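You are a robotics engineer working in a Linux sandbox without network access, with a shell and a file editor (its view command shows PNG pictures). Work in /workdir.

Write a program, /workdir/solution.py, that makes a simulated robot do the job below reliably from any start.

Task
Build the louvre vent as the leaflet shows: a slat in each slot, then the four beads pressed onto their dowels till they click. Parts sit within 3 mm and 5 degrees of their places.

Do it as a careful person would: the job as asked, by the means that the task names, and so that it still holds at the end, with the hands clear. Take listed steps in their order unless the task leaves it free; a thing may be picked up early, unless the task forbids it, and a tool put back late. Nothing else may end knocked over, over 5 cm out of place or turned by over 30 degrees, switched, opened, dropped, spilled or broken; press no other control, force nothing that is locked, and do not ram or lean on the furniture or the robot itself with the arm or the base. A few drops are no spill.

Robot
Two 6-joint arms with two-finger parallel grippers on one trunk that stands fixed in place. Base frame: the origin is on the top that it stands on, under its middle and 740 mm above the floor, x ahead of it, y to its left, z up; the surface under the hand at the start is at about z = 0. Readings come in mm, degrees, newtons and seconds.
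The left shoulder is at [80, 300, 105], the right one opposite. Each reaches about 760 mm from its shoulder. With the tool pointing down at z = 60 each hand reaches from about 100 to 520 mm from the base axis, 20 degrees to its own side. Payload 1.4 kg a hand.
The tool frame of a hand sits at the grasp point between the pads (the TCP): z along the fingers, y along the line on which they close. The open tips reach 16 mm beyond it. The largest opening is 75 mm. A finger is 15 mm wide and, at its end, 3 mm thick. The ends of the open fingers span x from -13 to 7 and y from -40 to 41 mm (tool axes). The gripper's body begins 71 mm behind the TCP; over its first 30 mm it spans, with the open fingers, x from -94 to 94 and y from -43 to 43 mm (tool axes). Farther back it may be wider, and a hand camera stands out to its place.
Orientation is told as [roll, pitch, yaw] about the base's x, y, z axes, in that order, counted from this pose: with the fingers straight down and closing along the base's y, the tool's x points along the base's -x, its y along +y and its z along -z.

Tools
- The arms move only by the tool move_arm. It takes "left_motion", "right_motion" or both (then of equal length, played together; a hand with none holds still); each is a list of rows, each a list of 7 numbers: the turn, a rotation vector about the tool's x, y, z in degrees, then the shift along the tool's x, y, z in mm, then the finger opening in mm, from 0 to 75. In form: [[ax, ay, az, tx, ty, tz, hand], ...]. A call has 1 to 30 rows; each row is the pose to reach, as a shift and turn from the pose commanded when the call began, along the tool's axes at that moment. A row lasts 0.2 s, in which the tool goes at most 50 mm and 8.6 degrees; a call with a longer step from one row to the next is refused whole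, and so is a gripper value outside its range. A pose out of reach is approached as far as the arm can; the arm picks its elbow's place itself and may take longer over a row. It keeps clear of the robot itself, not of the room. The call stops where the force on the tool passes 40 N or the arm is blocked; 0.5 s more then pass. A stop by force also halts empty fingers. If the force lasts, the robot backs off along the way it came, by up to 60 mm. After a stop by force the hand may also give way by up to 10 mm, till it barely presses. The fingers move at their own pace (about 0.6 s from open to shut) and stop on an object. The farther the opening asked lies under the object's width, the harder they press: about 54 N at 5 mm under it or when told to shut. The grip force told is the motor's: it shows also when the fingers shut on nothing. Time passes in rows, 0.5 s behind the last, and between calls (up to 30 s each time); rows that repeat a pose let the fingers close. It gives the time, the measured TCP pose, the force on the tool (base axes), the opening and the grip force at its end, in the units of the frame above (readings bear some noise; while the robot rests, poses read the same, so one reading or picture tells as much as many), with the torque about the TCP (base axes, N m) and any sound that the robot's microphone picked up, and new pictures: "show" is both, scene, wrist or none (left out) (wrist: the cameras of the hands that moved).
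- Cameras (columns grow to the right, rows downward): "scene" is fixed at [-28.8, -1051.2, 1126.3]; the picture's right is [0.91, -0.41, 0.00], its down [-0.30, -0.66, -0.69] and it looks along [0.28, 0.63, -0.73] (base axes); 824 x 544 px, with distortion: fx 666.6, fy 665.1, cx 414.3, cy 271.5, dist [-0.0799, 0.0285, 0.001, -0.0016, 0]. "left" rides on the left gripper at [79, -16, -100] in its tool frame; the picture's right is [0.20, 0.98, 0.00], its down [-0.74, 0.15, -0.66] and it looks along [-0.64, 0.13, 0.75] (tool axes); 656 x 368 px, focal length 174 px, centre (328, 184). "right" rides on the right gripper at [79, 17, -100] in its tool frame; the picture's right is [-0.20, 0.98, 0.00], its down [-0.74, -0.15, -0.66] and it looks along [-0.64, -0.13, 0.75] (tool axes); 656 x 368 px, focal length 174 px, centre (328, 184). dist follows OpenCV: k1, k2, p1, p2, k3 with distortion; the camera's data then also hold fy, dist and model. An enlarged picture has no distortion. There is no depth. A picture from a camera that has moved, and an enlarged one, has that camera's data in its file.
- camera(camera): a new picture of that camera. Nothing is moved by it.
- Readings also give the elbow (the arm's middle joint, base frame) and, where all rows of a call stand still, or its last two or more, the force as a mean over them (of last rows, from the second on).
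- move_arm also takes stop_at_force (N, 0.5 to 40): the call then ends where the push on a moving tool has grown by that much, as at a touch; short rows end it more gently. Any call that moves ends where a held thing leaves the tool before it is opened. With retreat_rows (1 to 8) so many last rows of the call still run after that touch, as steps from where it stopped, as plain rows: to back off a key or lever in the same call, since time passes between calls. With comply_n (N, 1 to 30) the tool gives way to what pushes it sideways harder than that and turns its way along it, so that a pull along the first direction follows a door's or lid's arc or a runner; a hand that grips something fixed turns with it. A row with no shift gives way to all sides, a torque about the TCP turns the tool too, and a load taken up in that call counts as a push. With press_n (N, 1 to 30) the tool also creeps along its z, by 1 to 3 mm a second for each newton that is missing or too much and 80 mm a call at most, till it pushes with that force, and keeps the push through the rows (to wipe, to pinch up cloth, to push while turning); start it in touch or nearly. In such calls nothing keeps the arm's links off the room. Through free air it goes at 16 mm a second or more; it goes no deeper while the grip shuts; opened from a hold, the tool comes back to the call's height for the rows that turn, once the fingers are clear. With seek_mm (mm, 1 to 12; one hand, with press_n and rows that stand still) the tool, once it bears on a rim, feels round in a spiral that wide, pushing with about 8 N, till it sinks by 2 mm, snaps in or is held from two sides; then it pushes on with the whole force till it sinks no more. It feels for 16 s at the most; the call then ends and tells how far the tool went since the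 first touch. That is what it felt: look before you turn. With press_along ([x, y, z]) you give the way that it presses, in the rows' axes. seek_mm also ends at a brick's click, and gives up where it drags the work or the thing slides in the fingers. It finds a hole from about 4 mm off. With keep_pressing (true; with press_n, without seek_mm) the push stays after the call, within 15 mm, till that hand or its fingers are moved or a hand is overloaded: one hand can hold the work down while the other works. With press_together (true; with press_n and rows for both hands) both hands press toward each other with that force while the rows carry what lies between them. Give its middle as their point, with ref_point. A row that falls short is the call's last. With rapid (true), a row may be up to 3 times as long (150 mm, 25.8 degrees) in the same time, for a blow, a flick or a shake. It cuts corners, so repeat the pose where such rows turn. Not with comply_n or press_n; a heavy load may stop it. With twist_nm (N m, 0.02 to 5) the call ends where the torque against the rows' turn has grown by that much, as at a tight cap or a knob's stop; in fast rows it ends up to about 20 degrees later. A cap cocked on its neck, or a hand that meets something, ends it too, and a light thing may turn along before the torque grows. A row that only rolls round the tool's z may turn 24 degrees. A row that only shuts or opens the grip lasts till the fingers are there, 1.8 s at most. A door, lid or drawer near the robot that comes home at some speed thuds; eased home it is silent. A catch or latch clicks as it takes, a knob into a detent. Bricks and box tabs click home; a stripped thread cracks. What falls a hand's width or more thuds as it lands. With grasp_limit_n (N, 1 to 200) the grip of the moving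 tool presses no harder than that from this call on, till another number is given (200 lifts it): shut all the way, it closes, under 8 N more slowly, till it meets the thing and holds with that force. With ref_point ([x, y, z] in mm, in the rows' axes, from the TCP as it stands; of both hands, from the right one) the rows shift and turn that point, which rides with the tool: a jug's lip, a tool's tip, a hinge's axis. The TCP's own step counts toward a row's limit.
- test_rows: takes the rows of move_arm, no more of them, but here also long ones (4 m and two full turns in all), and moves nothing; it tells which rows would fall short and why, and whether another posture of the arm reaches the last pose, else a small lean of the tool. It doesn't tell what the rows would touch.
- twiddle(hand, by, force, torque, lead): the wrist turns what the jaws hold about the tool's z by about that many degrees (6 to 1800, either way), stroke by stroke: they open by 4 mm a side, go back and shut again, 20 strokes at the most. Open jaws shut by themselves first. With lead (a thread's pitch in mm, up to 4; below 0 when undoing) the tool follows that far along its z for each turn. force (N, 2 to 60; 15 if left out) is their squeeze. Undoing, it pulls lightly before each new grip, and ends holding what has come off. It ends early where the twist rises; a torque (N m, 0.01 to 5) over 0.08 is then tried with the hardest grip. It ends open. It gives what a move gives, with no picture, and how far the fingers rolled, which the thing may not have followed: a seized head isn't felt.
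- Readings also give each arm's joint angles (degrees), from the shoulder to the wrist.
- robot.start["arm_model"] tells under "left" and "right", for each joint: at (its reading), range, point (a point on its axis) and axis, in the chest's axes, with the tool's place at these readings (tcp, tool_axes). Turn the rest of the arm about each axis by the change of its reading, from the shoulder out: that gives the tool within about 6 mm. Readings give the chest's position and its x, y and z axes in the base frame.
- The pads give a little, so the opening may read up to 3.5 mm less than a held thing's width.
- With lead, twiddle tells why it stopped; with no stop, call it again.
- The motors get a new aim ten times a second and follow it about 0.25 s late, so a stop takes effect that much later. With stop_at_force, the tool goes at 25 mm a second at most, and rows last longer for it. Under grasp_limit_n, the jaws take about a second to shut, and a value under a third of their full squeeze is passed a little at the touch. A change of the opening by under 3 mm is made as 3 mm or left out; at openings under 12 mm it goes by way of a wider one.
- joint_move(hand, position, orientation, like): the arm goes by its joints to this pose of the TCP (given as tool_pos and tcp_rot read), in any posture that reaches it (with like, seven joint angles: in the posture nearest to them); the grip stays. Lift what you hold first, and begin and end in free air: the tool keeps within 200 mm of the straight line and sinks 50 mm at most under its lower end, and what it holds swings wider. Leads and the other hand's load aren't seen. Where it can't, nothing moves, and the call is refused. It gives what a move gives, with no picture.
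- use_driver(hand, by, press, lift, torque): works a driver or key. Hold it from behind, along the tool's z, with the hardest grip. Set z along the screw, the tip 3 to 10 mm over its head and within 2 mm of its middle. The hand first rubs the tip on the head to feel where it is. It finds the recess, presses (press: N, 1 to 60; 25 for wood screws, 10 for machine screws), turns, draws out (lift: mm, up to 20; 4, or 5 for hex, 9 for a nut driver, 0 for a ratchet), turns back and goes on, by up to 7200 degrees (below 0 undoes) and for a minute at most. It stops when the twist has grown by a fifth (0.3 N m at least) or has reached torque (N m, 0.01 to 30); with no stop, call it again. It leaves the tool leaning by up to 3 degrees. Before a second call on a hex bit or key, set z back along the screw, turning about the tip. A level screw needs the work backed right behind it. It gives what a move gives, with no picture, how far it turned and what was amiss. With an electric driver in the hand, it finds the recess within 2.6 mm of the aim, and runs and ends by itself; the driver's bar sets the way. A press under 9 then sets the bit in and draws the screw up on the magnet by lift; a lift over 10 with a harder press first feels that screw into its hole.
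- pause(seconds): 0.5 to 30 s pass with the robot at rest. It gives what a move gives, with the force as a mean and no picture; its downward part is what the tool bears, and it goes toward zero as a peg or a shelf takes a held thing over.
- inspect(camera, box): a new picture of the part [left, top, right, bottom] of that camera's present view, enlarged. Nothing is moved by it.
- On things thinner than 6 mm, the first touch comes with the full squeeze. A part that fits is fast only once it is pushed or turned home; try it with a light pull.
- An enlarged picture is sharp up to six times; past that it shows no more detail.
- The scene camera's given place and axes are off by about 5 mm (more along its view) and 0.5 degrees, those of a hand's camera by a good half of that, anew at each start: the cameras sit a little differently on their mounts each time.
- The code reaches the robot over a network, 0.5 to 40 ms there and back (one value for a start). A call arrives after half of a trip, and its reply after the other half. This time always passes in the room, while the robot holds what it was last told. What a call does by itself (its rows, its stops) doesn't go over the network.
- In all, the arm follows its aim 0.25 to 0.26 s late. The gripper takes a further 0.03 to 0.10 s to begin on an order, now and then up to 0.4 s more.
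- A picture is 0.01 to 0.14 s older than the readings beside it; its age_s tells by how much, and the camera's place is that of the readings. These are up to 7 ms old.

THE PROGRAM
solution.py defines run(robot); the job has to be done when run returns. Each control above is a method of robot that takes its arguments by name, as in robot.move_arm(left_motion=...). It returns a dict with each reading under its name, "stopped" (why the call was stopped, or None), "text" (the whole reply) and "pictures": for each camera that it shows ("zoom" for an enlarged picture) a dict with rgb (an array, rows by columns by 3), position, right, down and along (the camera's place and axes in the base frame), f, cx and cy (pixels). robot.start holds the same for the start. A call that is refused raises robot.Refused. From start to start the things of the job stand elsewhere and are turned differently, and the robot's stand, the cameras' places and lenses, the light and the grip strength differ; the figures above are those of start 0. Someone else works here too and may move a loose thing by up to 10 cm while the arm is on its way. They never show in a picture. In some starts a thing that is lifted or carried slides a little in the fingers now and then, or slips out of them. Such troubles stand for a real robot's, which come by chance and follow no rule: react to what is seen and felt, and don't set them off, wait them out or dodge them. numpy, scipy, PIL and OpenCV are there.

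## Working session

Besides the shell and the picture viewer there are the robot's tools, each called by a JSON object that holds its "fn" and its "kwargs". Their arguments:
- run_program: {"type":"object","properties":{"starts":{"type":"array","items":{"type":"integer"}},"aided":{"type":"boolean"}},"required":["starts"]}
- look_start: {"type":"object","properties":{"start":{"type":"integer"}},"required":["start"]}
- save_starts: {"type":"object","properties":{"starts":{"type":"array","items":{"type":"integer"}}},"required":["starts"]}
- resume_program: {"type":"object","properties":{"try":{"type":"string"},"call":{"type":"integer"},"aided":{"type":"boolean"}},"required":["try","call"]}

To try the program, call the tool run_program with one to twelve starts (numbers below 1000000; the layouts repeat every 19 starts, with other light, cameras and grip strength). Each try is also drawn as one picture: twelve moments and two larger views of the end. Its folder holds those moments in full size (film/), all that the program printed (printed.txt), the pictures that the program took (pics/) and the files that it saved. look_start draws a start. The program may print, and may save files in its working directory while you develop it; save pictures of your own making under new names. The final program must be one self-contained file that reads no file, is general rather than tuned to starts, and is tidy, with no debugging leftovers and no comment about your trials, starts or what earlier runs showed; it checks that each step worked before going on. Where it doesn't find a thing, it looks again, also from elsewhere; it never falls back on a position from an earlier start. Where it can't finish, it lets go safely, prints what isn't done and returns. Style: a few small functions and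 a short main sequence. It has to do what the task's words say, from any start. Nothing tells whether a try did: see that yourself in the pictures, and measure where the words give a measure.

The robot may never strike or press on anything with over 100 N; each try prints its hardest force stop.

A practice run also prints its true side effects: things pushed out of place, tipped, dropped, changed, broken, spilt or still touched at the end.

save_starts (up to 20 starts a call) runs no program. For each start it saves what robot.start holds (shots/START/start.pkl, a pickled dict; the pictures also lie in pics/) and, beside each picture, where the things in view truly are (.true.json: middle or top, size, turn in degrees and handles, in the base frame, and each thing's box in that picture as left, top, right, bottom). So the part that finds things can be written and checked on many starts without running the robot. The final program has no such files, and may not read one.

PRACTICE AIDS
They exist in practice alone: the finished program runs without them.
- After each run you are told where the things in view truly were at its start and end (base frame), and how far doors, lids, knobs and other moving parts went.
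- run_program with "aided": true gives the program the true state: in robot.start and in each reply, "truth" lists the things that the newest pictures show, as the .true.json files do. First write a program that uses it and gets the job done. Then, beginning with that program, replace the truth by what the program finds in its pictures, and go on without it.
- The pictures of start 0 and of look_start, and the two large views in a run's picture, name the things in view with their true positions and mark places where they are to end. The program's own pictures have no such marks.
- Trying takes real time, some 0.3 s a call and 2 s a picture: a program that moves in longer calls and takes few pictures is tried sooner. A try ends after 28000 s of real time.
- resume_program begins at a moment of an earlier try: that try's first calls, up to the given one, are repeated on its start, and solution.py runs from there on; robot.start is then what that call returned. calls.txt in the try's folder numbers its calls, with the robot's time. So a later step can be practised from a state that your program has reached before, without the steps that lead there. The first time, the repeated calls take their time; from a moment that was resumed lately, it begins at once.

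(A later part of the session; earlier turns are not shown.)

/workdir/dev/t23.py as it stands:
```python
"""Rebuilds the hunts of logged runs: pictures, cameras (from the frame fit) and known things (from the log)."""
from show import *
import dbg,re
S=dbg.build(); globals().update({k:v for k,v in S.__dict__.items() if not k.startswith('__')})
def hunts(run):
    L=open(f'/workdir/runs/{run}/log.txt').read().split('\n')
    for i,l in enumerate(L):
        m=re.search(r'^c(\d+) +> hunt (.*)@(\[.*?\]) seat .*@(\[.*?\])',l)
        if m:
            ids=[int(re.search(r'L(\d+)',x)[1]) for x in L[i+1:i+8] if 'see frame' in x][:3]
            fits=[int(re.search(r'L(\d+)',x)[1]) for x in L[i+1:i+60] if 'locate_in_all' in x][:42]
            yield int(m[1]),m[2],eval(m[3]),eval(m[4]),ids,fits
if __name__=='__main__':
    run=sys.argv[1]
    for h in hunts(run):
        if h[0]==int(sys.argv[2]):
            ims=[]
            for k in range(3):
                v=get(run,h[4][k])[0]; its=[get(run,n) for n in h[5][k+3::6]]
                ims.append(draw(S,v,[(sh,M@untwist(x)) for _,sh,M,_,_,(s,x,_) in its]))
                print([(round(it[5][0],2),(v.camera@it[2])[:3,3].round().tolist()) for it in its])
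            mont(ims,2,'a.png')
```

```bash
cd /workdir/dev; cat p/e*.py p/f*.py
```

```text
# ---------------------------------------------------------------- an arm that learns its own errors

DOWN = about(EY, 180)
FRICTION = np.array([.14, .22, .16, .62, .66, .62])  # how far each motor trails its command
PLAY = np.array([.18, .03, .03, .02, .11, .08])  # how far each link trails its motor
QUIVER = np.array([.25, .28, .3, .65, .75, .7])
# The errors: the foot's pose, then for each joint its offset, its sag, and a rest that changes with the posture.
ERRORS = spread(10, 10, 2, .5, .5, 1, *[2] * 6, *[4] * 6, *[.2] * 6)
READING = spread(.1, .1, .1, .05, .05, .05)


class Thing:
    """A shape with its pose on the bench and the doubt about it, in its own axes."""

    def __init__(self, shape, M=pose(), doubt=READING):
        self.shape, self.pose, self.doubt = shape, M, doubt
        self.stray = False  # whether it has been lost, and so may lie anyhow

    @property
    def solids(self):
        return placed(self.pose, self.shape.solids)

    def parts(self):
        """What can be picked up here."""
        return [self]

    def give(self, part):
        pass


class Holder(Thing):
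    def __init__(self, grooves):
        self.half, self.places = 21 * grooves - 5, tuple(42 * np.arange(grooves) - 21 * (grooves - 1))
        super().__init__(holder_shape(self.half, self.places))

    def parts(self):
        return [Thing(SLAT, self.pose @ pose((0, y, 28))) for y in self.places]

    def give(self, part):
        self.places = tuple(y for y in self.places if abs(y - apply(inv(self.pose), part.pose[:3, 3])[1]) > 21)
        self.shape = holder_shape(self.half, self.places)


class Arm:
    def __init__(self, robot, side, sign):
        self.robot, self.side, self.sign = robot, side, sign
        self.foot = pose((60, 300 * sign, 0))
        self.errors, self.doubt = np.zeros(24), ERRORS
        self.motors, self.q = np.zeros((2, 6))
        self.read(robot.start)
        self.aim, self.gap = self.motors, self.opening
        self.eye = inv(self.tool()) @ View(robot.start["pictures"][side]).camera
        self.load, self.grip, self.clicks = None, None, 0

    def read(self, reply, path=()):
        """Takes in the readings; the path that led to them tells on which side of its play each link rests."""
        for aim in path:
            self.motors = self.motors.clip(aim - 1.5 * FRICTION, aim + 1.5 * FRICTION)
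            self.q = self.q.clip(self.motors - PLAY, self.motors + PLAY)
        turn = Rotation.from_euler("xyz", reply[self.side + "_tcp_rot"], degrees=True).as_rotvec(degrees=True)
        self.motors = joints(inv(self.foot) @ pose(reply[self.side + "_tool_pos"], turn) @ DOWN)
        self.q = self.q.clip(self.motors - PLAY, self.motors + PLAY)
        self.opening = reply[self.side + "_opening"]

    def bend(self, q, errors):
        return errors[..., 6:12] + errors[..., 12:18] * levers(q) + errors[..., 18:]

    def chain(self, q, errors=None):
        errors = self.errors if errors is None else errors
        return [self.foot @ untwist(errors[..., :6]) @ M for M in links(q + self.bend(q, errors))]

    def tool(self, q=None):
        """Where the tool truly is at these joint readings."""
        return self.chain(self.q if q is None else q)[-1]

    def solve(self, tool):
        true = joints(inv(self.foot @ untwist(self.errors[:6])) @ tool)
        return true - self.bend(true - self.errors[6:12], self.errors)

    def play(self, postures, gap=None, **options):
        """Moves through the postures; gives the last reply, which is that of a stop if there was one."""
        self.gap = self.gap if gap is None else gap
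        path, before = [self.aim], self.q
        for q in postures:
            steps = links(np.linspace(path[-1], q, 9))[-1]
            steps = twist(inv(steps[:-1]) @ steps[1:])
            count = 8 * max(norm(steps[:, :3], axis=1).max() / 40, norm(steps[:, 3:], axis=1).max() / 7)
            path.extend(np.linspace(path[-1], q, int(count) + 2)[1:])
        for i in range(1, len(path), 30):
            part = np.array(path[i:i + 30])
            rows = np.roll(twist(inv(links(self.aim)[-1]) @ links(part)[-1]), 3, axis=1)
            reply = self.robot.move_arm(**{self.side + "_motion": np.c_[rows, [self.gap] * len(rows)].tolist()}, **options)
            self.read(reply, () if reply["stopped"] else part)
            self.clicks += any(sound in str(reply.get("heard")) for sound in ("snap", "click"))
            self.aim = self.motors if reply["stopped"] or "out of reach" in reply["text"] else part[-1]
            if reply["stopped"]:
                break
        keep = np.r_[np.ones(18), np.full(6, np.exp(-norm(self.q - before) / 40))]
        self.errors, self.doubt = self.errors * keep, self.doubt * np.outer(keep, keep) + ERRORS * (1 - keep ** 2)
        if self.load:
            self.load.pose = self.tool() @ self.grip
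            if self.opening < 1.5:
                part, self.load = self.load, None
                raise Lost(part, "slipped out of the fingers")
        return reply

    def line(self, goal, speed=60):
        """Postures that lead the tool straight toward the goal as far as it reaches, each joint led by what its friction takes."""
        start = self.tool()
        way = twist(inv(start) @ goal)
        count = int(max(norm(way[:3]), 3 * norm(way[3:])) / speed * 5) + 2
        path = self.solve(start @ untwist(np.outer(np.linspace(0, 1, count), way)))
        path = path[np.cumsum(leeway(path) < 0) == 0]
        if len(path) < 2:
            raise Trouble(f"the {self.side} arm is at the end of its reach")
        leads = itertools.accumulate(np.diff(path, axis=0), lambda lead, step: (lead + 6 * step).clip(-FRICTION - PLAY, FRICTION + PLAY),
                                     initial=self.aim - self.q)
        return (path + list(leads))[1:]

    def slide(self, goal, speed=60, gap=None, **options):
        return self.play(self.line(goal, speed), gap, **options)

    def settle(self, goal, shake=2.5):
        """Comes to rest at a goal nearby, in free air: a fading quiver takes the joints' friction out."""
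        for _ in range(3):
            q = self.solve(goal)
            quiver = np.arange(shake, .55, -.18)
            self.play([q + QUIVER * size * (-1) ** i for i, size in enumerate(quiver)] + [q])
            close = (abs(twist(inv(goal) @ self.tool())) < (1.3, 1.3, 1.3, .5, .5, .5)).all()
            self.aim = self.aim + (self.q - self.aim) * (.25 if close else .8)
            if close:
                break
        if norm(goal[:3, 3] - self.tool()[:3, 3]) > 6:
            raise Trouble(f"the {self.side} hand doesn't get there")

    def fingers(self, gap, **options):
        return self.play([self.aim] * 3, gap, **options)

    def view(self, box=(0, 0, 656, 368)):
        return View(self.robot.inspect(camera=self.side, box=list(box))["pictures"]["zoom"])

    def find_fingers(self):
        """Finds out how the camera truly sits against the fingers."""
        M = inv(self.eye)
        mount = carried(self.eye) @ spread(3, 3, 3, .35, .35, .35) @ carried(self.eye).T
        score, x, _ = locate(self.view((164, 130, 492, 314)), hand_shape(round(self.opening, 1)), M, mount, [])
        if score > .6:
            self.eye = inv(M @ untwist(x))
        return score > .6

    def hiders(self, things):
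        camera = self.tool() @ self.eye
        return placed(inv(self.eye), hand_shape(round(self.opening, 1)).solids) + placed(inv(camera), [s for t in things for s in t.solids])

    def see(self, view, thing, others, least=.45):
        """Fits a thing that is not in this hand, and learns from it where the arm and the thing are."""
        tool = self.tool()
        to_thing = carried(inv(thing.pose) @ tool)
        effect = -to_thing @ twist(inv(tool) @ self.chain(self.q, self.errors + .01 * np.eye(24))[-1]).T / .01
        doubt = effect @ self.doubt @ effect.T + thing.doubt + to_thing @ READING @ to_thing.T
        M = inv(tool @ self.eye) @ thing.pose
        score, x, left = locate(view, thing.shape, M, doubt, self.hiders(others))
        if score < least:
            return 0
        gain, own = self.doubt @ effect.T @ inv(doubt), thing.doubt @ inv(doubt)
        self.errors, self.doubt = self.errors + gain @ x, self.doubt - gain @ (doubt - left) @ gain.T
        if thing.doubt.any():
            thing.pose = self.tool() @ self.eye @ M @ untwist(x)
            thing.doubt = thing.doubt - own @ (doubt - left) @ own.T
        if self.load:
            self.load.pose = self.tool() @ self.grip
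        return score

    def see_load(self, view, others):
        """Fits the thing in this hand. That it has turned or sunk between the pads has to fit better by some odds."""
        hiders, best = self.hiders(others), (.4,)
        small_moves = [(0, 2.5, .6, .6, 0), (0, 2.5, .6, 10, .1), (0, 6, 6, 10, .15)]
        for turn, slide, sink, swivel, odds in small_moves + [(turn, 6, 5, 4, .17) for turn in (-10, 10, -20, 20, -30, 30)]:
            if best[0] < .9 - 1.2 * odds:
                grip = pose(9 * EZ, turn * EY) @ along(EZ, -9) @ self.grip
                own = carried(inv(grip) @ along(EZ, 9))
                doubt = own @ spread(slide, .3, sink, .6, swivel, .3) @ own.T
                score, x, _ = locate(view, self.load.shape, inv(self.eye) @ grip, doubt, hiders)
                best = max(best, (score - odds, grip @ untwist(x)), key=lambda fit: fit[0])
        if best[1:]:
            self.grip, self.load.pose = best[1], self.tool() @ best[1]
        return bool(best[1:])

# ---------------------------------------------------------------- choosing grips and ways

FIXTURES = [np.array([[0, 0, 1, 4.]])] + [solid(grid((x - r, x + r), (y - r, y + r), (0, 170)))
                                          for x, y, r in ((0, 0, 55), (60, 300, 45), (60, -300, 45))]
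HOVER, DETOUR = 50, 6  # how far from a grip the hand first looks; what a hand-over costs
# Where a part belongs, at what height over that it meets the frame, and the stages of its way in.
Seat = collections.namedtuple("Seat", "shape pose entry stages")


def hand_at(seat, grip, height, slope=0, shift=0, aside=0):
    """The tool's pose with the part's near end at a height over the way in, the part sloping and shifted toward that end."""
    end = np.sign(grip[..., 0, :1])
    corner = seat.shape.half * (end * EX - EZ)
    return seat.pose @ pose(corner + end * shift * EX + aside * EY + (seat.entry + height) * EZ, end * slope * EY) @ pose(-corner) @ inv(grip)


@functools.cache
def hand_bulk(opening, sign):
    """The hand with its camera and wrist, with a margin: its solids, and points on them."""
    wide = max(51, opening / 2 + 31)
    parts = [grid(np.linspace(-98, 15, 4), np.linspace(-wide, wide, 4), (-53, -95)), grid((-85, 0), (-42, 42), (-95, -215)),
             grid((58, 102), np.add((-22, 22), -17 * sign), (-80, -130))]
    fingers = [grid(np.linspace(back, 7, 3), np.multiply(SIDES, opening / 2 + out), [z])
               for z, back, out in np.r_[np.linspace(*FINGER[:2], 4), np.linspace(*FINGER[1:], 3)[1:]]]
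    return hand_shape(opening).solids[:4] + [solid(part) for part in parts], np.concatenate(parts + fingers)


def width_in(shape, grip):
    return 2 * shape.half[abs(grip[1, :3]).argmax()]


def gap_for(shape, grip):
    """The opening that takes the thing with some room."""
    return max(width_in(shape, grip) + 9, 18)


@functools.cache
def grips_of(shape):
    """The ways to hold a bar, as its poses in the tool's axes, and how awkward each is."""
    grips, costs = [], []
    for roll, flip, offset, tilt in grid(range(0, 360, 90), (0, 180), shape.offsets, range(-50, 51, 10)):
        half = shape.half[1 if roll % 180 else 2]
        depth = min(13, 2 * half - 1.5 - 7 * abs(np.sin(np.radians(tilt))))
        grips.append(pose((0, 0, 16), (0, tilt, 0)) @ pose((-offset, 0, half - depth)) @ DOWN @ about(EX, roll) @ about(EZ, flip))
        costs.append((tilt / 30) ** 2 + ((offset - shape.offsets[0]) / 40) ** 2 + (3 if roll % 180 else 0))
    return np.array(grips), np.array(costs)


def room(bench, arm, tools, gap, skip=(), load=False):
    """How far the hand, and with it its load if asked, stays from everything else at these tool poses."""
    things = [t for t in bench.things if t not in skip and t is not arm.load]
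    other = bench.other(arm)
    solids, points = hand_bulk(round(gap), arm.sign)
    if load and arm.load:
        points = np.r_[points, apply(arm.grip, arm.load.shape.edges["at"][::6])]
    around = FIXTURES + [s for t in things for s in t.solids]
    around += [] if other in skip else placed(other.tool(), hand_bulk(round(other.opening), other.sign)[0])
    marks = np.concatenate([apply(t.pose, t.shape.edges["at"][::7]) for t in things] + [[(0, 0, -999)]])
    shoulder, elbow = (M[:, None, :3, 3] for M in arm.chain(arm.solve(tools))[:2])
    points = apply(tools, points)
    upper_arm = shoulder + (elbow - shoulder) * (((points - shoulder) * (elbow - shoulder)).sum(-1, keepdims=True) / UPPER_ARM ** 2).clip(0, 1)
    return np.min([clearance(points, around), clearance(apply(inv(tools), marks), solids), norm(points - upper_arm, axis=-1).min(1) - 48], axis=0)


def strain(bench, arm, stations, gap, skip=()):
    """For each row of tool poses that the hand has to pass, how tight it is; infinite where it can't be done."""
    spare = leeway(arm.solve(stations)).min(1)
    cost, can = np.full(len(stations), np.inf), spare > 2
    if can.any():
        free = room(bench, arm, stations[can, 0], gap, skip)
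        cost[can] = np.where(free > .5, 4 * np.exp(-spare[can] / 6) + 4 * np.exp(-free.clip(0) / 3), np.inf)
    return cost + bench.whim * RANDOM.random(len(cost))


def picking(bench, arm, thing):
    """The cost of taking the thing up with each of its grips."""
    grips, cost = grips_of(thing.shape)
    tools = thing.pose @ inv(grips)
    cost = np.where(abs(tools[:, 2, 1]) < .75, cost, np.inf) + 3 * abs(tools[:, 2, 1])
    stations = np.stack([tools, along(EZ, 25) @ tools, tools @ along(EZ, -30)], 1)
    gaps = np.array([gap_for(thing.shape, grip) for grip in grips])
    for gap in set(gaps):
        some = (gaps == gap) & (tools[:, 2, 2] < -.4) & np.isfinite(cost)
        cost[(gaps == gap) & ~some] = np.inf
        cost[some] += strain(bench, arm, stations[some], gap, [bench.other(arm)])
    return cost


def placing(bench, arm, shape, grips, seat, skip=()):
    """The cost of putting a thing held by each grip at its seat, for each of its turns that look alike."""
    ways = (grips[:, None] @ shape.alike).reshape(-1, 4, 4)
    cost = np.full(len(ways), np.inf)
    some = (abs(ways[:, 1, 1]) > .95) & (ways[:, 2, 2] < -.4)
    stations = np.stack([hand_at(seat, ways[some], *stage) for stage in seat.stages[::-1]], 1)
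    cost[some] = strain(bench, arm, stations, 2 * shape.half[1] + 8, [bench.other(arm), *skip])
    cost += (shape is SLAT) * ((5 * ways[:, 0, 2]) ** 2 + 14 * (abs(ways[:, 0, 3] + 15) > 23))
    return cost.reshape(len(grips), -1)


def onward(bench, arm, shape, seat, skip=()):
    """The cost of placing the thing from each grip, and that of passing it to the other hand first."""
    grips, cost = grips_of(shape)
    own, other = (placing(bench, hand, shape, grips, seat, skip).min(1) for hand in (arm, bench.other(arm)))
    return own, DETOUR + cost + min((cost + other).min(), DETOUR + (cost + own).min())


def plan_pick(bench, arms, sources, seat):
    """The cheapest way to get a part for the seat: the arm, where the part is, the part and the grip."""
    best = (np.inf,)
    for arm in arms:
        rest = np.minimum(*onward(bench, arm, seat.shape, seat, sources * (len(sources) == 1)))
        for source, part in ((source, part) for source in sources for part in source.parts() if part.shape is seat.shape):
            cost = picking(bench, arm, part) + rest + norm(part.pose[:3, 3] - seat.pose[:3, 3]) / 500 - 15 * (part.stray and part.shape is SLAT)
            best = min(best, (cost.min(), arm, source, part, grips_of(seat.shape)[0][cost.argmin()]), key=lambda plan: plan[0])
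    if np.isinf(best[0]):
        raise NoGrip(f"no {seat.shape.name} can be reached")
    return best[1:]


MEETINGS = np.array([pose((x, y, z), (0, 0, yaw)) @ about(EX, roll) for x, y, z, yaw, roll in
                     grid((240, 300, 360), (-50, 0, 50), (150, 210), (-20, 0, 20, 160, 180, 200), range(0, 360, 30))])


def plan_meeting(bench, giver, seat):
    """Where the other hand can best take the giver's load, and with which grip."""
    taker, thing = bench.other(giver), giver.load
    grips, cost = grips_of(thing.shape)
    cost = cost + np.minimum(*onward(bench, taker, thing.shape, seat, [thing]))
    solids, points = hand_bulk(round(giver.opening + 12), giver.sign)
    for i, grip in enumerate(grips):
        own_solids, own_points = hand_bulk(round(gap_for(thing.shape, grip)), taker.sign)
        M = np.array([giver.grip @ inv(grip) @ along(EZ, -back) for back in (0, 20)])
        free = min(clearance(apply(M, own_points), solids + placed(giver.grip, thing.shape.solids)).min() + 2,
                   clearance(apply(inv(M), points), own_solids).min())
        cost[i] += np.inf if free < 5 else 4 * np.exp(-free / 8)
    giving = strain(bench, giver, MEETINGS[:, None] @ inv(giver.grip) @ along(EZ, [0, -HOVER]), giver.opening + 12, [taker])
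    places, best = np.argsort(giving)[:min(250, np.isfinite(giving).sum())], (np.inf,)
    for i in np.argsort(cost)[:40]:
        if cost[i] < best[0] and len(places):
            stations = MEETINGS[places, None] @ inv(grips[i]) @ along(EZ, [0, -HOVER])
            total = cost[i] + giving[places] + strain(bench, taker, stations, gap_for(thing.shape, grips[i]), [giver, thing])
            best = min(best, (total.min(), MEETINGS[places[total.argmin()]], grips[i]), key=lambda plan: plan[0])
    if np.isinf(best[0]):
        raise Trouble(f"the hands can't pass the {thing.shape.name}")
    return best[1:]


def plan_look(bench, arm, point, turn, distance):
    """A pose within reach that points the tool at a place, as near as can be to the wanted turn and distance."""
    changes = RANDOM.normal(size=(1500, 6)) * np.linspace(0, 2, 1500)[:, None]
    tools = pose(point, turn) @ about(EZ, changes[:, 2] * 50) @ pose(turn=changes[:, :3] * (20, 20, 0)) @ DOWN
    tools = tools @ pose(changes[:, 3:] * (.08, .25, 0) * distance) @ along(EZ, -distance - abs(changes[:, 5]) * 80)
    cost = norm(changes, axis=1) + strain(bench, arm, along(EZ, [-25, 0]) @ tools[:, None], 40) + 9 * (tools[:, 2, 3] < 95)
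    if np.isinf(cost.min()):
        raise Trouble("there is no place to look from")
    return tools[cost.argmin()]


def plan_touch(bench, spot, shift):
    """The cost, the arm and the tool pose that best bring the shut fingertips down to a spot and take them on by a shift."""
    yaw, tilt = grid(range(0, 360, 15), range(-40, 41, 10)).T
    tools = spot @ about(EZ, yaw) @ about(EY, tilt) @ DOWN @ along(EZ, -16)
    stations = pose([0 * EZ, 23 * spot[:3, 2], shift]) @ tools[:, None]
    costs = np.array([(tilt / 15) ** 2 + strain(bench, arm, stations, 0, [bench.other(arm)]) + norm(arm.tool() - spot) / 400
                      for arm in bench.arms])
    i, k = np.unravel_index(costs.argmin(), costs.shape)
    return costs.min(), bench.arms[i], tools[k]


def plan_push(bench, part):
    """The like for pushing a part, by the middle of a side or end, to where it is easier to grip; and how far it then moves."""
    solids, half, plans = FIXTURES[1:] + [s for t in bench.things if t is not part for s in t.solids], part.shape.half, []
    ahead = unit(part.pose[:3, 0] * (1, 1, 0))
    for way, length in itertools.product(turned(about(EZ, range(0, 360, 90)), ahead), (35, 70)):
        moved = along(way, np.linspace(0, length, 4)) @ part.pose
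        free = clearance(apply(moved, part.shape.edges["at"][::3]), solids)
        if free.min() > min(free[0] - 1, 10):
            spot = part.pose[:3, 3] - way * (abs(way @ part.pose[:3, :3]) @ half + 18) - EZ * (abs(part.pose[2, 1:3]) @ half[1:] - 2.5)
            cost, arm, tool = plan_touch(bench, pose(spot), way * (length + 12))
            after = min(picking(bench, hand, Thing(part.shape, moved[-1])).min() for hand in bench.arms)
            plans.append((cost / 3 + min(after, 15) + norm((moved[-1] - arm.foot)[:3, 3]) / 50, arm, tool, way * (length + 12)))
    return min(plans, key=lambda plan: plan[0], default=(np.inf, None, None, None))


def plan_aside(bench, arm, near):
    """A free place on the bench to lay the load down, as near as may be to a pose."""
    shape = arm.load.shape
    rest = min(about(EX, [0, 90, 180, 270]), key=lambda roll: (roll @ inv(arm.grip))[2, 2])
    rest = along(EZ, abs(rest[2, :3]) @ shape.half) @ rest
    x, y, yaw = grid(range(140, 560, 30), range(-600, 601, 30), range(0, 360, 30)).T
    places = along(EX, x) @ along(EY, y) @ about(EZ, yaw) @ rest
    solids = FIXTURES[1:] + [s for t in bench.things if t is not arm.load for s in t.solids]
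    free = clearance(apply(places, np.linspace(-EX, EX, 9) * shape.half), solids)
    places, free = places[free > 35], free[free > 35]
    cost = strain(bench, arm, along(EZ, [2, HOVER]) @ places[:, None] @ inv(arm.grip), gap_for(shape, arm.grip))
    cost += norm(places[:, :3, 3] - near[:3, 3], axis=1) / 100 + 150 / free
    if np.isinf(cost.min(initial=np.inf)):
        raise Trouble("there is no free place on the bench")
    return places[cost.argmin()]


def plan_way(bench, arm, goal):
    """Postures from here to the goal posture, in an arch just wide enough to clear everything."""
    count = int(abs(goal - arm.q).max() / 4) + 6
    t = (1 - np.cos(np.linspace(0, np.pi, count)))[:, None] / 2
    arches = [(0, -height, -height * ahead, 0, 0, 0) for height, ahead in grid((0, 6, 14, 25, 40), (0, .6, -.6))]
    best = (-np.inf,)
    for arch in arches + list(RANDOM.normal((0, -20, 0, 0, 0, 0), 15, (60, 6))):
        way = (arm.q + (goal - arm.q) * t + np.sin(np.pi * t) ** .7 * arch).clip(LIMITS[0] + 1, LIMITS[1] - 1)
        tools = arm.tool(way)
        free = room(bench, arm, tools, max(arm.gap, arm.opening), load=True)
        need = np.minimum(*[free[end] - 3 + .25 * norm(tools[:, :3, 3] - tools[end, :3, 3], axis=1) for end in (0, -1)])
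        best = max(best, ((free - need.clip(max=22)).min(), free.min() - min(free[0], free[-1], 3), way[1:]), key=lambda plan: plan[0])
        if best[0] >= 0:
            break
    if best[1] < -3:
        raise Trouble("there is no free way")
    return best[2]
```

```bash
cd /workdir/dev; cat p/g*.py; cat p/i*.py
```

```text
# ---------------------------------------------------------------- getting about and finding things

LYING = spread(8, 8, .3, .3, .3, 2)
LOOKOUTS = [(x, s * y) for x, y in ((250, 600), (300, 120), (480, 400), (300, 380), (480, 120)) for s in SIDES]


class Bench:
    """The arms and what is known of the things: those in place, those found elsewhere and those to be looked for."""

    def __init__(self, robot):
        self.robot, self.arms = robot, [Arm(robot, "left", 1), Arm(robot, "right", -1)]
        self.frame, self.fixed, self.loose, self.lost = None, [], [], []
        self.whim = 0  # how much chance goes into the plans, so that one that failed isn't simply repeated

    @property
    def things(self):
        return self.fixed + self.loose

    @property
    def clicks(self):
        return sum(arm.clicks for arm in self.arms)

    def other(self, arm):
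        return self.arms[arm is self.arms[0]]

    def around(self, arm, *skip):
        """All that may hide something from this arm's camera."""
        other = self.other(arm)
        return [t for t in self.things if t not in skip] + [Thing(hand_shape(round(other.opening)), other.tool())]

    def lose(self, thing):
        if thing in self.loose:
            self.loose.remove(thing)
            self.lost.append(thing)
            thing.stray = not isinstance(thing, Holder)

    def find(self, thing, M, doubt):
        thing.pose, thing.doubt = M, doubt
        self.lost.remove(thing)
        self.loose.append(thing)


def travel(bench, arm, goal, gap=None):
    """Goes to a posture or a tool pose through free air."""
    goal = arm.solve(goal) if goal.ndim > 1 else goal
    if abs(goal - arm.aim).max() > 2 and arm.play(plan_way(bench, arm, goal), gap)["stopped"]:
        raise Trouble(f"the {arm.side} arm was stopped on its way")


def park(bench, arm):
    travel(bench, arm, np.array([85 * arm.sign, -8, 105, 78, 0, 0]))


def look_at(bench, arm, point, turn=(0, 0, 0), distance=90):
    park(bench, bench.other(arm))
    travel(bench, arm, plan_look(bench, arm, point, turn, distance), 18)


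def overview(bench, place):
    """Pictures, each with its camera's pose: the scene with the arms parked, or with one hand looking down on a place."""
    pictures = []
    with contextlib.suppress(Trouble):
        if place is None:
            for arm in bench.arms:
                park(bench, arm)
        else:
            arm = bench.arms[int(place[1] < 0)]
            look_at(bench, arm, (*place, 0), (0, 0, 0), 170)
            pictures = [(arm.view(), arm.tool() @ arm.eye)] if bench.frame else []
    view = View(bench.robot.inspect(camera="scene", box=[0, 0, 824, 544])["pictures"]["zoom"])
    return pictures + [(view, view.camera)]


def vacant(bench, shape, M):
    """Whether no known thing already stands there."""
    points = apply(M, shape.edges["at"][::4] * .8)[:, None]
    return (clearance(points, [s for t in bench.things for s in t.solids] + FIXTURES[1:]) < 0).mean() < .2


def sightings(bench, thing, view, camera):
    """Where in a picture the thing may be resting on the bench: for each place a score, a pose and its doubt."""
    hiders = placed(inv(camera), [s for t in bench.things for s in t.solids])
    yaws = np.degrees(np.arctan2(thing.pose[1, 0], thing.pose[0, 0])) + np.arange(-90, 90, 2.5)
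    for pattern in thing.shape.patterns:
        own, rest = carried(inv(pattern.rest)), pattern.rest
        doubt = own @ spread(pattern.slack, pattern.slack, 2 + pattern.slack / 5, .4, .4, 1.5) @ own.T
        for M in [M for M in spots(view, camera, pattern, yaws) if vacant(bench, thing.shape, M @ rest)][:7]:
            score, x, _ = locate(view, thing.shape, inv(camera) @ M @ rest, doubt, hiders)
            M = M @ untwist(inv(own) @ x * (1, 1, 0, 0, 0, 1)) @ rest
            Y = apply(inv(camera) @ M, thing.shape.edges["at"])
            yield score * view.shows(Y).mean() * min(1, 1.6 * (first_hit(Y, hiders) > 1).mean()), M, own @ LYING @ own.T


def hunt(bench, part, near, *likely):
    """Looks at a place from three sides, to find a part there however it has landed."""
    arm, shots, pictures = bench.arms[int(near[1, 3] < 0)], [], []
    for yaw in np.add((0, 70, -70), 25 * bench.whim):
        look_at(bench, arm, (*near[:2, 3], 20), (0, 0, (yaw + 105) % 210 - 105), 120)
        view = arm.view()
        arm.see(view, bench.frame, bench.around(arm, bench.frame), least=.6)
        camera, hiders = arm.tool() @ arm.eye, arm.hiders(bench.things)
        known = np.concatenate([visible(view, t.shape, inv(camera) @ t.pose, hiders)[1] for t in bench.things])
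        shots.append((view, camera, hiders))
        pictures.append((view, camera, *clues(view, known, hiders)))
    solids = FIXTURES + [s for t in bench.things for s in t.solids]
    fits = [locate_in_all(part.shape, M, shots) for M in [*likely, *landings(part.shape, near, pictures, solids)]]
    fits = [(score + .025 * M[2, 2], M) for score, M in fits if score > .6 and lies_free(part.shape, M, solids)]
    if fits:
        bench.find(part, max(fits, key=lambda fit: fit[0])[1], spread(2, 2, 2, 2, 1, 1))
    return bool(fits)


def survey(bench):
    """Looks for each lost thing till it shows clearly: from above where it seems to be, then all over the bench."""
    pictures, visited = overview(bench, None) if bench.lost else [], []
    for thing in list(bench.lost):
        found = []
        for k, picture in enumerate(pictures, 1):
            found = sorted([*found, *sightings(bench, thing, *picture)], key=lambda sighting: -sighting[0])
            if found and found[0][0] > thing.shape.sure:
                break
            hints = [M[:2, 3] for score, M, _ in found[:3] if score > .55] + LOOKOUTS
            places = [place for place in hints if all(norm(np.subtract(place, old)) > 90 for old in visited)]
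            if k == len(pictures) and places:
                visited.append(places[0])
                pictures += overview(bench, places[0])
        if thing.stray:
            any(hunt(bench, thing, found[i][1]) for i in distinct(np.array([M[:2, 3] / 80 for _, M, _ in found]), 4))
        elif found and found[0][0] > .7 * thing.shape.sure:
            bench.find(thing, *found[0][1:])


def search(bench, seat):
    """Looks for all that is lost. A part that has gone astray may lie in the way, so it isn't given up at once."""
    for part in [t for t in bench.lost if t.stray]:
        hunt(bench, part, part.pose, seat.pose)
    survey(bench)
    for part in bench.lost:
        if part.stray and bench.whim < 4:
            raise Trouble(f"the lost {part.shape.name} isn't found")


def calibrate(bench, arm, frame):
    """Looks at the frame from several sides, so that the arm learns where it truly is, and which way the slots slant."""
    scores = []
    for turn in itertools.islice(itertools.cycle([(0, 0, 0), (30, 0, 0), (0, -15, -70 * arm.sign), (-20, -20, 30 * arm.sign)]), 8):
        look_at(bench, arm, apply(frame.pose, (0, 50 * arm.sign, FRAME_TOP)), turn)
        view, others = arm.view(), bench.around(arm, frame)
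        if not bench.frame:
            frame.pose = max(frame.pose @ about(EZ, [0, 180]), key=lambda M: copy.copy(arm).see(view, Thing(FRAME, M, frame.doubt), others))
        scores.append(arm.see(view, frame, others, least=.6))
        bench.frame = frame if any(scores) else bench.frame
        if np.count_nonzero(scores) == 3:
            return
    raise Trouble(f"the {arm.side} hand's camera doesn't make out the frame")


def get_bearings(bench):
    """Finds the frame and the leaflet, calibrates the arms and finds the parts."""
    for arm in bench.arms:
        arm.slide(along(EZ, 15) @ arm.tool(), gap=50)
        park(bench, arm)
        any(arm.find_fingers() for _ in range(2))
    frame = Thing(FRAME)
    bench.lost = [Thing(LEAFLET), frame]
    survey(bench)
    if frame in bench.lost:
        raise Trouble("the frame is not to be seen")
    bench.fixed, bench.loose = bench.loose, []
    frame.doubt = 0 * LYING
    for arm in sorted(bench.arms, key=lambda arm: norm(arm.foot - frame.pose)):
        calibrate(bench, arm, frame)
    bench.lost = [Holder(5), Holder(4)] + [Thing(shape) for shape in (LONG_BEAD, LONG_BEAD, SHORT_BEAD, SHORT_BEAD)]
    survey(bench)


# ---------------------------------------------------------------- the job

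LEAN = pose((0, .25, .6), (1.9, 0, 0))  # how a slat settles in its slots


def seats_in(frame):
    """All places to be filled, in the leaflet's order. A stage is a height, a slope and a shift."""
    slots = [frame @ pose((0, y, FRAME_TOP), (SLANT, 0, 0)) @ along(EZ, -24.4) for y in SLOT_YS]
    return ([Seat(SLAT, M, 42.4, [(25, 0, -30), (-7.5, 6, -2.5), (-32,)]) for M in slots]
            + [Seat(LONG_BEAD, frame @ pose((s * 76.5, 0, 46), (0, 0, 90)), 10, [(25,), (-6,)]) for s in (1, -1)]
            + [Seat(SHORT_BEAD, frame @ pose((0, s * 177, 46)), 10, [(25,), (-6,)]) for s in SIDES])


def in_the_way(bench):
    """The loose parts that lie on the frame or in it."""
    parts = [t for t in bench.loose if not isinstance(t, Holder)]
    axes = [apply(inv(bench.frame.pose) @ t.pose, np.linspace(-EX, EX, 9) * t.shape.half) for t in parts]
    return [t for t, axis in zip(parts, axes) if (abs(axis[:, :2]) < (95, 195)).all(1).any()]


def lies_in(seat, part):
    return part.shape is seat.shape and any(abs(misfit(part.shape, seat.pose, part.pose @ M)).max() < 3 for M in part.shape.alike)


def fetch(bench, sources, seat):
    """Picks up a part from one of the sources; if there is no grip to be had, one is moved and looked for anew."""
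    if not sources:
        raise Trouble(f"no {seat.shape.name} is to be found")
    with contextlib.suppress(NoGrip):
        return take(bench, sources, seat)
    source = sources[RANDOM.integers(len(sources))]
    if source.shape is seat.shape:
        push(bench, source)
    raise Lost(source, "can't be gripped where it is")


def pick_for(bench, seat):
    """Clears the frame of other parts, and gives an arm that holds a part for the seat."""
    for part in in_the_way(bench):
        if part.shape is not seat.shape:
            set_aside(bench, fetch(bench, [part], Seat(part.shape, part.pose, 60, [(0,)])))
    return fetch(bench, in_the_way(bench) or [t for t in bench.loose if any(part.shape is seat.shape for part in t.parts())], seat)


def regrip(bench, arm, seat):
    """Passes the load from hand to hand till one holds it so that it can go into the seat, and gives that arm."""
    for patience in 3, 6, 100:
        costs = placing(bench, arm, seat.shape, arm.grip[None], seat)[0]
        if costs.min() < onward(bench, arm, seat.shape, seat)[1].min() + patience:
            arm.grip = arm.grip @ seat.shape.alike[costs.argmin()]
            return arm
        if patience < 100:
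            arm = hand_over(bench, arm, seat)
    set_aside(bench, arm, seat)
    raise Trouble(f"no hand gets a fit grip on the {seat.shape.name}")


def resume(bench, seat):
    """Gives the arm that still holds a part for the seat, if one does. A slat gets a new grip now and then."""
    for arm in bench.arms:
        if arm.load:
            arm.fingers(0)
            if arm.load.shape is not seat.shape:
                return set_aside(bench, arm)
            inspect_load(bench, arm)
            return hand_over(bench, arm, seat) if seat.shape is SLAT and bench.whim % 2 else arm


def fit(bench, seat, clicks):
    """One attempt at filling a seat, from wherever the last one left off."""
    arm = resume(bench, seat)
    if not arm:
        search(bench, seat)
    part = None if arm else next((t for t in bench.loose if lies_in(seat, t)), None)
    if not part:
        arm = regrip(bench, arm or pick_for(bench, seat), seat)
        part = arm.load
        offer(bench, arm, seat)
        let_go(arm, seat.pose[:3, 2])
    drive_home(bench, part, seat, clicks)
    bench.loose.remove(part)
    bench.frame.shape = bench.frame.shape.plus(part.shape, inv(bench.frame.pose) @ seat.pose @ (LEAN if part.shape is SLAT else pose()))


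def fill(bench, seat, attempts=10):
    clicks = bench.clicks
    for attempt in range(attempts):
        bench.whim = attempt
        try:
            return fit(bench, seat, clicks)
        except Trouble as trouble:
            if attempt == attempts - 1:
                raise
            print("Trying again:", trouble)
            if isinstance(trouble, Lost) and not any(arm.load is trouble.thing for arm in bench.arms):
                bench.lose(trouble.thing)


def wind_up(bench):
    """Lays down what is still held, and takes the hands away."""
    for arm in bench.arms:
        for step in (set_aside,) * bool(arm.load) + (park,):
            try:
                step(bench, arm)
            except (Trouble, bench.robot.Refused) as trouble:
                print(f"The {arm.side} arm stays where it is:", trouble)


def run(robot):
    bench, to_do = Bench(robot), [f"slat {k}" for k in range(1, 10)] + [f"{size} bead {k}" for size in ("long", "short") for k in (1, 2)]
    try:
        get_bearings(bench)
        for seat in seats_in(bench.frame.pose):
            fill(bench, seat)
            to_do.pop(0)
    except (Trouble, robot.Refused) as trouble:
        print(f"Stopped, as {trouble}. Not done:", ", ".join(to_do))
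    wind_up(bench)
```

```bash
cd /workdir/dev; cat p/h*.py; cat t27.py; cat exp4.py; cat hook.py; cat dbg.py
```

```text
# ---------------------------------------------------------------- handling parts

def sight(bench, arm, thing):
    in_hand = thing is bench.other(arm).load
    if not arm.see(arm.view(), thing, bench.around(arm, thing), least=.4 if in_hand or thing.stray else .7):
        raise Lost(thing, "is not where it was")


def inspect_load(bench, arm):
    """Sees how the load sits in the hand; if that can't be told, it is laid down to be taken anew."""
    part = arm.load
    if not any(arm.see_load(arm.view(), bench.around(arm, part)) for _ in range(2)):
        set_aside(bench, arm)
        raise Lost(part, "sat badly in the hand")


def close_in(bench, arm, source, part, grip):
    """Comes at a part by sight of what it is in, and shuts the fingers on it; or else draws back."""
    def tool_at(distance):
        return source.pose @ hold @ along(EZ, -distance)
    hold, gap = inv(source.pose) @ part.pose @ inv(grip), gap_for(part.shape, grip)
    arm.slide(tool_at(26), gap=gap)
    sight(bench, arm, source)
    arm.settle(tool_at(22))
    if not arm.slide(tool_at(0), 25, stop_at_force=20)["stopped"]:
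        arm.settle(tool_at(0), 1.5)
        arm.fingers(0)
        if -4.5 < arm.opening - width_in(part.shape, grip) < 2.5:
            arm.load, arm.grip = part, grip
            return
        arm.fingers(max(gap, arm.opening + 8))
    arm.slide(tool_at(HOVER))
    raise Lost(source, "couldn't be gripped")


def let_go(arm, back):
    """Opens the fingers and draws them back."""
    arm.load = None
    arm.fingers(max(arm.opening + 11, 18))
    arm.slide(along(back, 35) @ arm.tool())


def take(bench, sources, seat):
    """Picks up a part for the seat, and gives the arm that holds it."""
    arm, source, part, grip = plan_pick(bench, bench.arms, sources, seat)
    park(bench, bench.other(arm))
    travel(bench, arm, part.pose @ inv(grip) @ along(EZ, -HOVER), gap_for(part.shape, grip))
    sight(bench, arm, source)
    arm, source, part, grip = plan_pick(bench, [arm], [source], seat)
    travel(bench, arm, part.pose @ inv(grip) @ along(EZ, -HOVER))
    close_in(bench, arm, source, part, grip)
    if part is not source:
        source.give(part)
        bench.loose.append(part)
    arm.slide(along(EZ, HOVER) @ arm.tool())
    inspect_load(bench, arm)
    return arm


def set_aside(bench, arm, seat=None):
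    """Lays the load down at a free place nearby, or toward a seat."""
    part, place = arm.load, plan_aside(bench, arm, (seat or arm.load).pose)
    travel(bench, arm, along(EZ, HOVER) @ place @ inv(arm.grip))
    arm.slide(place @ inv(arm.grip), 25, stop_at_force=15)
    let_go(arm, EZ)
    part.pose, part.doubt = place, spread(3, 3, 3, 1, 1, 1)


def hand_over(bench, giver, seat):
    """Passes the load to the other hand, and gives that arm."""
    taker, part = bench.other(giver), giver.load
    meeting, grip = plan_meeting(bench, giver, seat)
    travel(bench, giver, meeting @ inv(giver.grip))
    inspect_load(bench, giver)
    travel(bench, taker, part.pose @ inv(grip) @ along(EZ, -HOVER), gap_for(part.shape, grip))
    part.doubt = spread(4, 4, 4, 2, 2, 2)
    sight(bench, taker, part)
    close_in(bench, taker, part, part, grip)
    let_go(giver, -giver.tool()[:3, 2])
    park(bench, giver)
    inspect_load(bench, taker)
    return taker


def misfit(shape, goal, M):
    """For both ends of a part, how far they are from where the goal has them: along it, beside it and above it."""
    ends = shape.half * [(-.8, 0, -1), (.8, 0, -1)]
    return (apply(inv(goal) @ M, ends) - ends).T


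def gauge(bench, arm, goal, check_grip=False):
    """How far the load is from where this tool pose would have it."""
    view, meant = arm.view(), goal @ arm.grip
    if check_grip and not arm.see_load(view, bench.around(arm, arm.load)):
        raise Trouble(f"the {arm.load.shape.name} doesn't show in the hand")
    if not arm.see(view, bench.frame, bench.around(arm, bench.frame)):
        raise Trouble("the frame doesn't show")
    return misfit(arm.load.shape, meant, arm.load.pose)


def drops_home(arm, seat):
    """Lets the slat drop its last bit and feels whether it has gone down; if it hasn't, it is held again."""
    part, goal = arm.load, hand_at(seat, arm.grip, *seat.stages[-1])
    just_over = along(seat.pose[:3, 2], SLAT.half[2] + 5 - apply(inv(seat.pose) @ goal, 16 * EZ)[2]) @ goal
    for _ in range(2):
        arm.slide(goal, 20, stop_at_force=20)
        if misfit(SLAT, goal @ arm.grip, part.pose)[2].mean() > 10:
            break
        arm.load = None
        arm.fingers(18)
        arm.slide(just_over, 20)
        arm.fingers(0)
        if arm.opening < 1.5:
            return True
        arm.load = part


def slot_in(bench, arm, seat):
    """Dips the slat's near end into its slot, leans it on the slot's end, then works the other end in."""
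    dip, slope, shift = seat.stages[1]
    for height, allowed in zip((13, 7, 4, 3.5, 3, 2.5), (0, 0, 1.2, 1.2, 1.4, 1.8)):
        goal = hand_at(seat, arm.grip, height, slope, shift)
        arm.slide(goal, 20)
        if (abs(gauge(bench, arm, goal)).T < allowed * np.array([1.5, 1, 2])).all():
            stages = [(height, slope, shift) for height in (1, -1, -3.5, dip)] + [(dip, slope / k, 1.8) for k in (1, 2, 4)]
            for stage in stages + [(dip, .7, 3, 1.5), (dip, 0, 3, -1.5), (dip - 3, 0, 0)]:
                arm.slide(hand_at(seat, arm.grip, *stage), 15, stop_at_force=25)
            return drops_home(arm, seat)


def peg_on(bench, arm, seat):
    """Brings the bead to rest just over its dowels, then wiggles it onto them."""
    wiggle = 1.5
    for height, allowed in zip((10, 4, 4, 4, 4, 4, 4, 4), (0, .8, .8, 1, 1.2, 1.5, 1.5, 1.5)):
        goal = hand_at(seat, arm.grip, height)
        arm.slide(goal, 20)
        arm.settle(goal)
        if norm(gauge(bench, arm, goal, True)[:2], axis=0).max() < allowed:
            stages = [(-1.5 - k / 4, 0, *turned(about(EZ, 150 * k), min(k, wiggle) * EX)[:2]) for k in range(9)]
            for stage in stages + seat.stages[-1:]:
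                goal = hand_at(seat, arm.grip, *stage)
                arm.slide(goal, 15, stop_at_force=25)
            if abs(gauge(bench, arm, goal, True)).max() < 4.5:
                return True
            wiggle += 1


def offer(bench, arm, seat):
    """Lines the load up with its seat by sight, and lowers it in; or else draws it back."""
    park(bench, bench.other(arm))
    travel(bench, arm, hand_at(seat, arm.grip, *seat.stages[0]) @ along(EY, -10 * arm.sign))
    gauge(bench, arm, arm.tool(), True)
    try:
        if not (slot_in if seat.shape is SLAT else peg_on)(bench, arm, seat):
            raise Trouble(f"the {seat.shape.name} didn't go in")
    except Trouble:
        height = apply(inv(seat.pose), (arm.tool() @ arm.grip)[:3, 3])[2]
        arm.slide(along(seat.pose[:3, 2], seat.entry + 35 - height) @ arm.tool(), 30)
        raise


def heights_in(bench, part, seat):
    """Looks at a part that was let go, and tells how far its ends stand above the seat."""
    arm = min(bench.arms, key=lambda arm: norm((arm.tool() - seat.pose)[:3, 3]))
    look_at(bench, arm, seat.pose[:3, 3], (0, 0, 0), 75)
    view = arm.view()
    part.pose, part.doubt = seat.pose @ along(EZ, 2), spread(1.5, 1, 7, 2, 2, .7)
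    arm.see(view, bench.frame, bench.around(arm, bench.frame))
    if not arm.see(view, part, bench.around(arm, part)):
        raise Lost(part, "is not in its seat")
    off = misfit(seat.shape, seat.pose, part.pose)
    if abs(off[:2]).max() > 3.5 or off[2].max() > seat.entry - 5:
        raise Lost(part, "lies beside its seat")
    return off[2]


def stroke(bench, arm, tool, shift, force):
    """Sets the shut fingertips at a tool pose, moves them by a shift till they meet with a force, and lifts them."""
    park(bench, bench.other(arm))
    travel(bench, arm, along(EZ, 25) @ tool, 0)
    arm.see(arm.view(), bench.frame, bench.around(arm, bench.frame))
    arm.slide(tool, 25, stop_at_force=20)
    arm.settle(tool, 1.5)
    arm.slide(pose(shift) @ tool, 10, stop_at_force=force)
    arm.slide(pose(25 * EZ - 12 * unit(shift)) @ arm.tool())


def press(bench, spot, give, force):
    """Presses on a spot, against its z, that should give way by so much."""
    cost, arm, tool = plan_touch(bench, spot @ along(EZ, 12), -12 * spot[:3, 2])
    if np.isinf(cost):
        raise Trouble("no hand can press there")
    stroke(bench, arm, tool, -(12 + give + force * .7) * spot[:3, 2], force)


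def push(bench, part):
    """Pushes a part that can't be gripped where it lies to a better place."""
    cost, arm, tool, shift = plan_push(bench, part)
    if np.isfinite(cost):
        stroke(bench, arm, tool, shift, 20)
        part.pose = pose(shift * .8) @ part.pose


def drive_home(bench, part, seat, clicks):
    """Presses a bead till it clicks, and a slat if it has stuck on its way down."""
    for force in 25, 32, 38, None:
        heights = heights_in(bench, part, seat)
        if heights.max() < 2.8 and (seat.shape is SLAT or bench.clicks > clicks):
            return
        if force and seat.shape is SLAT:
            press(bench, part.pose @ pose((30 * np.sign(heights[1] - heights[0]), 0, 18)), heights.mean(), force / 2)
        elif force:
            press(bench, seat.pose @ along(EZ, 7), 1, force)
    raise Lost(part, "doesn't go home")
import os; os.environ['OMP_NUM_THREADS']='1'
from t23 import *
cv2.setNumThreads(1)
rng=np.random.default_rng(0); R=collections.defaultdict(list)
for run in sys.argv[1:]:
    L=open(f'/workdir/runs/{run}/log.txt').read().split('\n'); first=False
    for l in L:
        if '> take' in l: first=True
        m=re.search(r'L(\d+) p(\d+) see (long bead|short bead|holder) (\d\.\d+)',l)
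        if m and first:
            first=False
            v,sh,M,doubt,hid,(s,x,_)=get(run,m[1])
            if s<.78: continue
            T=M@untwist(x); R[m[3],'true'].append(locate(v,sh,M,doubt,hid)[0])
            for d in ([(0,42,0),(0,-42,0),(rng.uniform(25,90)*rng.choice([-1,1]),0,0)] if m[3]=='holder' else [(rng.uniform(25,100)*k,rng.normal()*5,0) for k in (-1,1,-1,1)]):
                s2,x2,_=locate(v,sh,T@pose(d),doubt,hid)
                if norm((T@pose(d)@untwist(x2)-T)[:3,3])>8: R[m[3],'y' if d[0]==0 else 'x'].append(s2)
for k,a in sorted(R.items()): print(k,len(a),np.quantile(a,[0,.1,.5,.9,.97,1]).round(2))
import os; os.environ['OMP_NUM_THREADS']='1'
import sys; sys.path.insert(0,'/workdir/dev')
from hook import *
cv2.setNumThreads(1)
S=build()
def run(robot):
    R,st=hook(S,robot); S.print=lambda *a:(S.log('PRINT',*a),print(f"c{st['calls']}",*a))
    gb=S.get_bearings
    def g(b): gb(b); S.log('FOUND',[(t.shape.name,np.round(S.twist(t.pose)[[0,1,5]]).astype(int).tolist()) for t in b.things],[t.shape.name for t in b.lost])
    S.get_bearings=g
    try: S.run(R)
    except Exception as e:
        if not isinstance(e,S.Trouble): S.log(traceback.format_exc()[-900:])
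        print('FAIL',e)
    print(st['calls'],round(time.time()-st['t0']))
from dbg import *
import traceback
def hook(S,robot,keep=True):
    """Logs everything to log.txt; keeps each fit in ov/."""
    os.makedirs('ov',exist_ok=True); st=dict(n=0,calls=0,t0=time.time(),pic=0,depth=0); loc=S.locate; V=S.View.__init__; f=open('log.txt','w')
    def log(*a): print(f"c{st['calls']}",' '*st['depth'],*a,file=f,flush=True)
    S.log=log
    def vinit(s,p):
        V(s,p); st['pic']+=1; s.id=st['pic']
        if keep: pickle.dump({k:(cv2.imencode('.png',v)[1] if k=='rgb' else v) for k,v in p.items()},open(f"ov/p{s.id}.pkl",'wb'))
    S.View.__init__=vinit
    def locate(view,shape,M,doubt,hiders):
        s,x,c=out=loc(view,shape,M,doubt,hiders); st['n']+=1; who=sys._getframe(1).f_code.co_name
        if who!='sightings' or s>.7: log(f"L{st['n']} p{view.id} {who} {shape.name} {s:.2f}",' '.join(f'{v:.1f}' for v in x),*(['@',np.round((view.camera@M)[:2,3])] if who=='sightings' else []))
        if keep and (who!='sightings' or s>.7): pickle.dump((view.id,shape.name,getattr(shape,'patterns',None) and [tuple(p) for p in shape.patterns],shape.edges if shape.name in('hand','holder','frame') else None,shape.solids,M,doubt,list(hiders),out),open(f"ov/{st['n']}.pkl",'wb'))
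        return out
    S.locate=locate
    def desc(a):
        if isinstance(a,S.Arm): return a.side
        if isinstance(a,S.Thing): return f'{a.shape.name}@{np.round(a.pose[:3,3]).astype(int).tolist()}'
        if isinstance(a,S.Seat): return f'seat {a.shape.name}@{np.round(a.pose[:3,3]).astype(int).tolist()}'
        if isinstance(a,np.ndarray) and a.shape==(4,4): return str(np.round(S.twist(a)).astype(int).tolist())
        if isinstance(a,np.ndarray) and a.size<8: return str(np.round(a,1).tolist()).replace(' ','')
        if isinstance(a,tuple): return ' '.join(map(desc,a))
        if isinstance(a,(float,np.floating)): return f'{a:.2f}'
        if isinstance(a,(bool,np.bool_,int,str)): return str(a)
        return ''
    def wrap(name,res):
        fn=getattr(S,name,None)
        if not fn: return
        def g(*a,**k):
            if not res: log('>',name,*filter(None,map(desc,a)),f't{time.time()-st["t0"]:.0f}'); st['depth']+=1
            try: r=fn(*a,**k)
            except S.Trouble as e:
                if not getattr(e,'told',0): log('!! TROUBLE',name,e); e.told=1
                raise
            finally:
                if not res: st['depth']-=1
            if res and sys._getframe(1).f_code.co_name!='<genexpr>': log('=',name,desc(r),*([desc(a[1])] if name=='search' else []))
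            return r
        setattr(S,name,g)
    for n in 'take hand_over offer calibrate press fill push set_aside drive_home overview hunt slot_in peg_on wind_up'.split(): wrap(n,False)
    for n in 'plan_pick plan_meeting misfit plan_push'.split(): wrap(n,True)
    class R:
        start=robot.start; Refused=robot.Refused
        def __getattr__(s,k):
            fn=getattr(robot,k)
            def g(**kw):
                r=fn(**kw); st['calls']+=1; st['last']=r
                if r.get('stopped'): log('STOP',r['stopped'][:110])
                for l in r['text'].split('\n'):
                    if any(w in l.lower() for w in('short','reach','hear')): log('TXT',l[:200])
                if k=='move_arm':
                    side='left' if 'left_motion' in kw else 'right'; F=np.array(r[side+'_wrist_force'])
                    if np.linalg.norm(F)>18: log('F',side,F)
                return r
            return g
    return R(),st
import sys,pickle,time,glob,os
sys.path.insert(0,'/workdir/dev')
import cv2,numpy as np
np.set_printoptions(precision=2,suppress=True,linewidth=170)
def source(upto='z'): return ''.join(open(f).read() for f in sorted(glob.glob('/workdir/dev/p/*.py')) if os.path.basename(f)[0]<=upto)
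def build(upto='z'):
    import types; m=types.ModuleType('sol'); src=source(upto); fn=f'/tmp/sol_{os.getpid()}.py'; open(fn,'w').write(src); exec(compile(src,fn,'exec'),m.__dict__); return m
def load(f): return pickle.load(open(f,'rb'))
def mont(ims,cols,out,size=None):
    if size: ims=[cv2.resize(i,size,interpolation=cv2.INTER_AREA) for i in ims]
    h=max(i.shape[0] for i in ims); w=max(i.shape[1] for i in ims)
    rows=(len(ims)+cols-1)//cols; M=np.zeros((rows*h,cols*w,3),np.uint8)
    for k,i in enumerate(ims): M[k//cols*h:k//cols*h+i.shape[0],k%cols*w:k%cols*w+i.shape[1]]=i
    cv2.imwrite(out if '/' in out else '/workdir/v/'+out,M[...,::-1])
def draw(S,view,items,hiders=(),k=1,gamma=.75,text=None,r=10):
    im=cv2.resize((255*(view.rgb/255)**gamma).astype('u1'),None,fx=k,fy=k,interpolation=cv2.INTER_CUBIC)
    for (shape,M),col in zip(items,[(255,0,255),(0,255,255),(255,255,0),(0,0,255)]*5):
        for u in S.visible(view,shape,M,list(hiders))[1]: cv2.circle(im,(int(u[0]*k*16-8),int(u[1]*k*16-8)),r,col,-1,cv2.LINE_AA,4)
    if text: cv2.putText(im,text,(4,im.shape[0]-6),0,.5,(255,255,0),1,cv2.LINE_AA)
    return im
```

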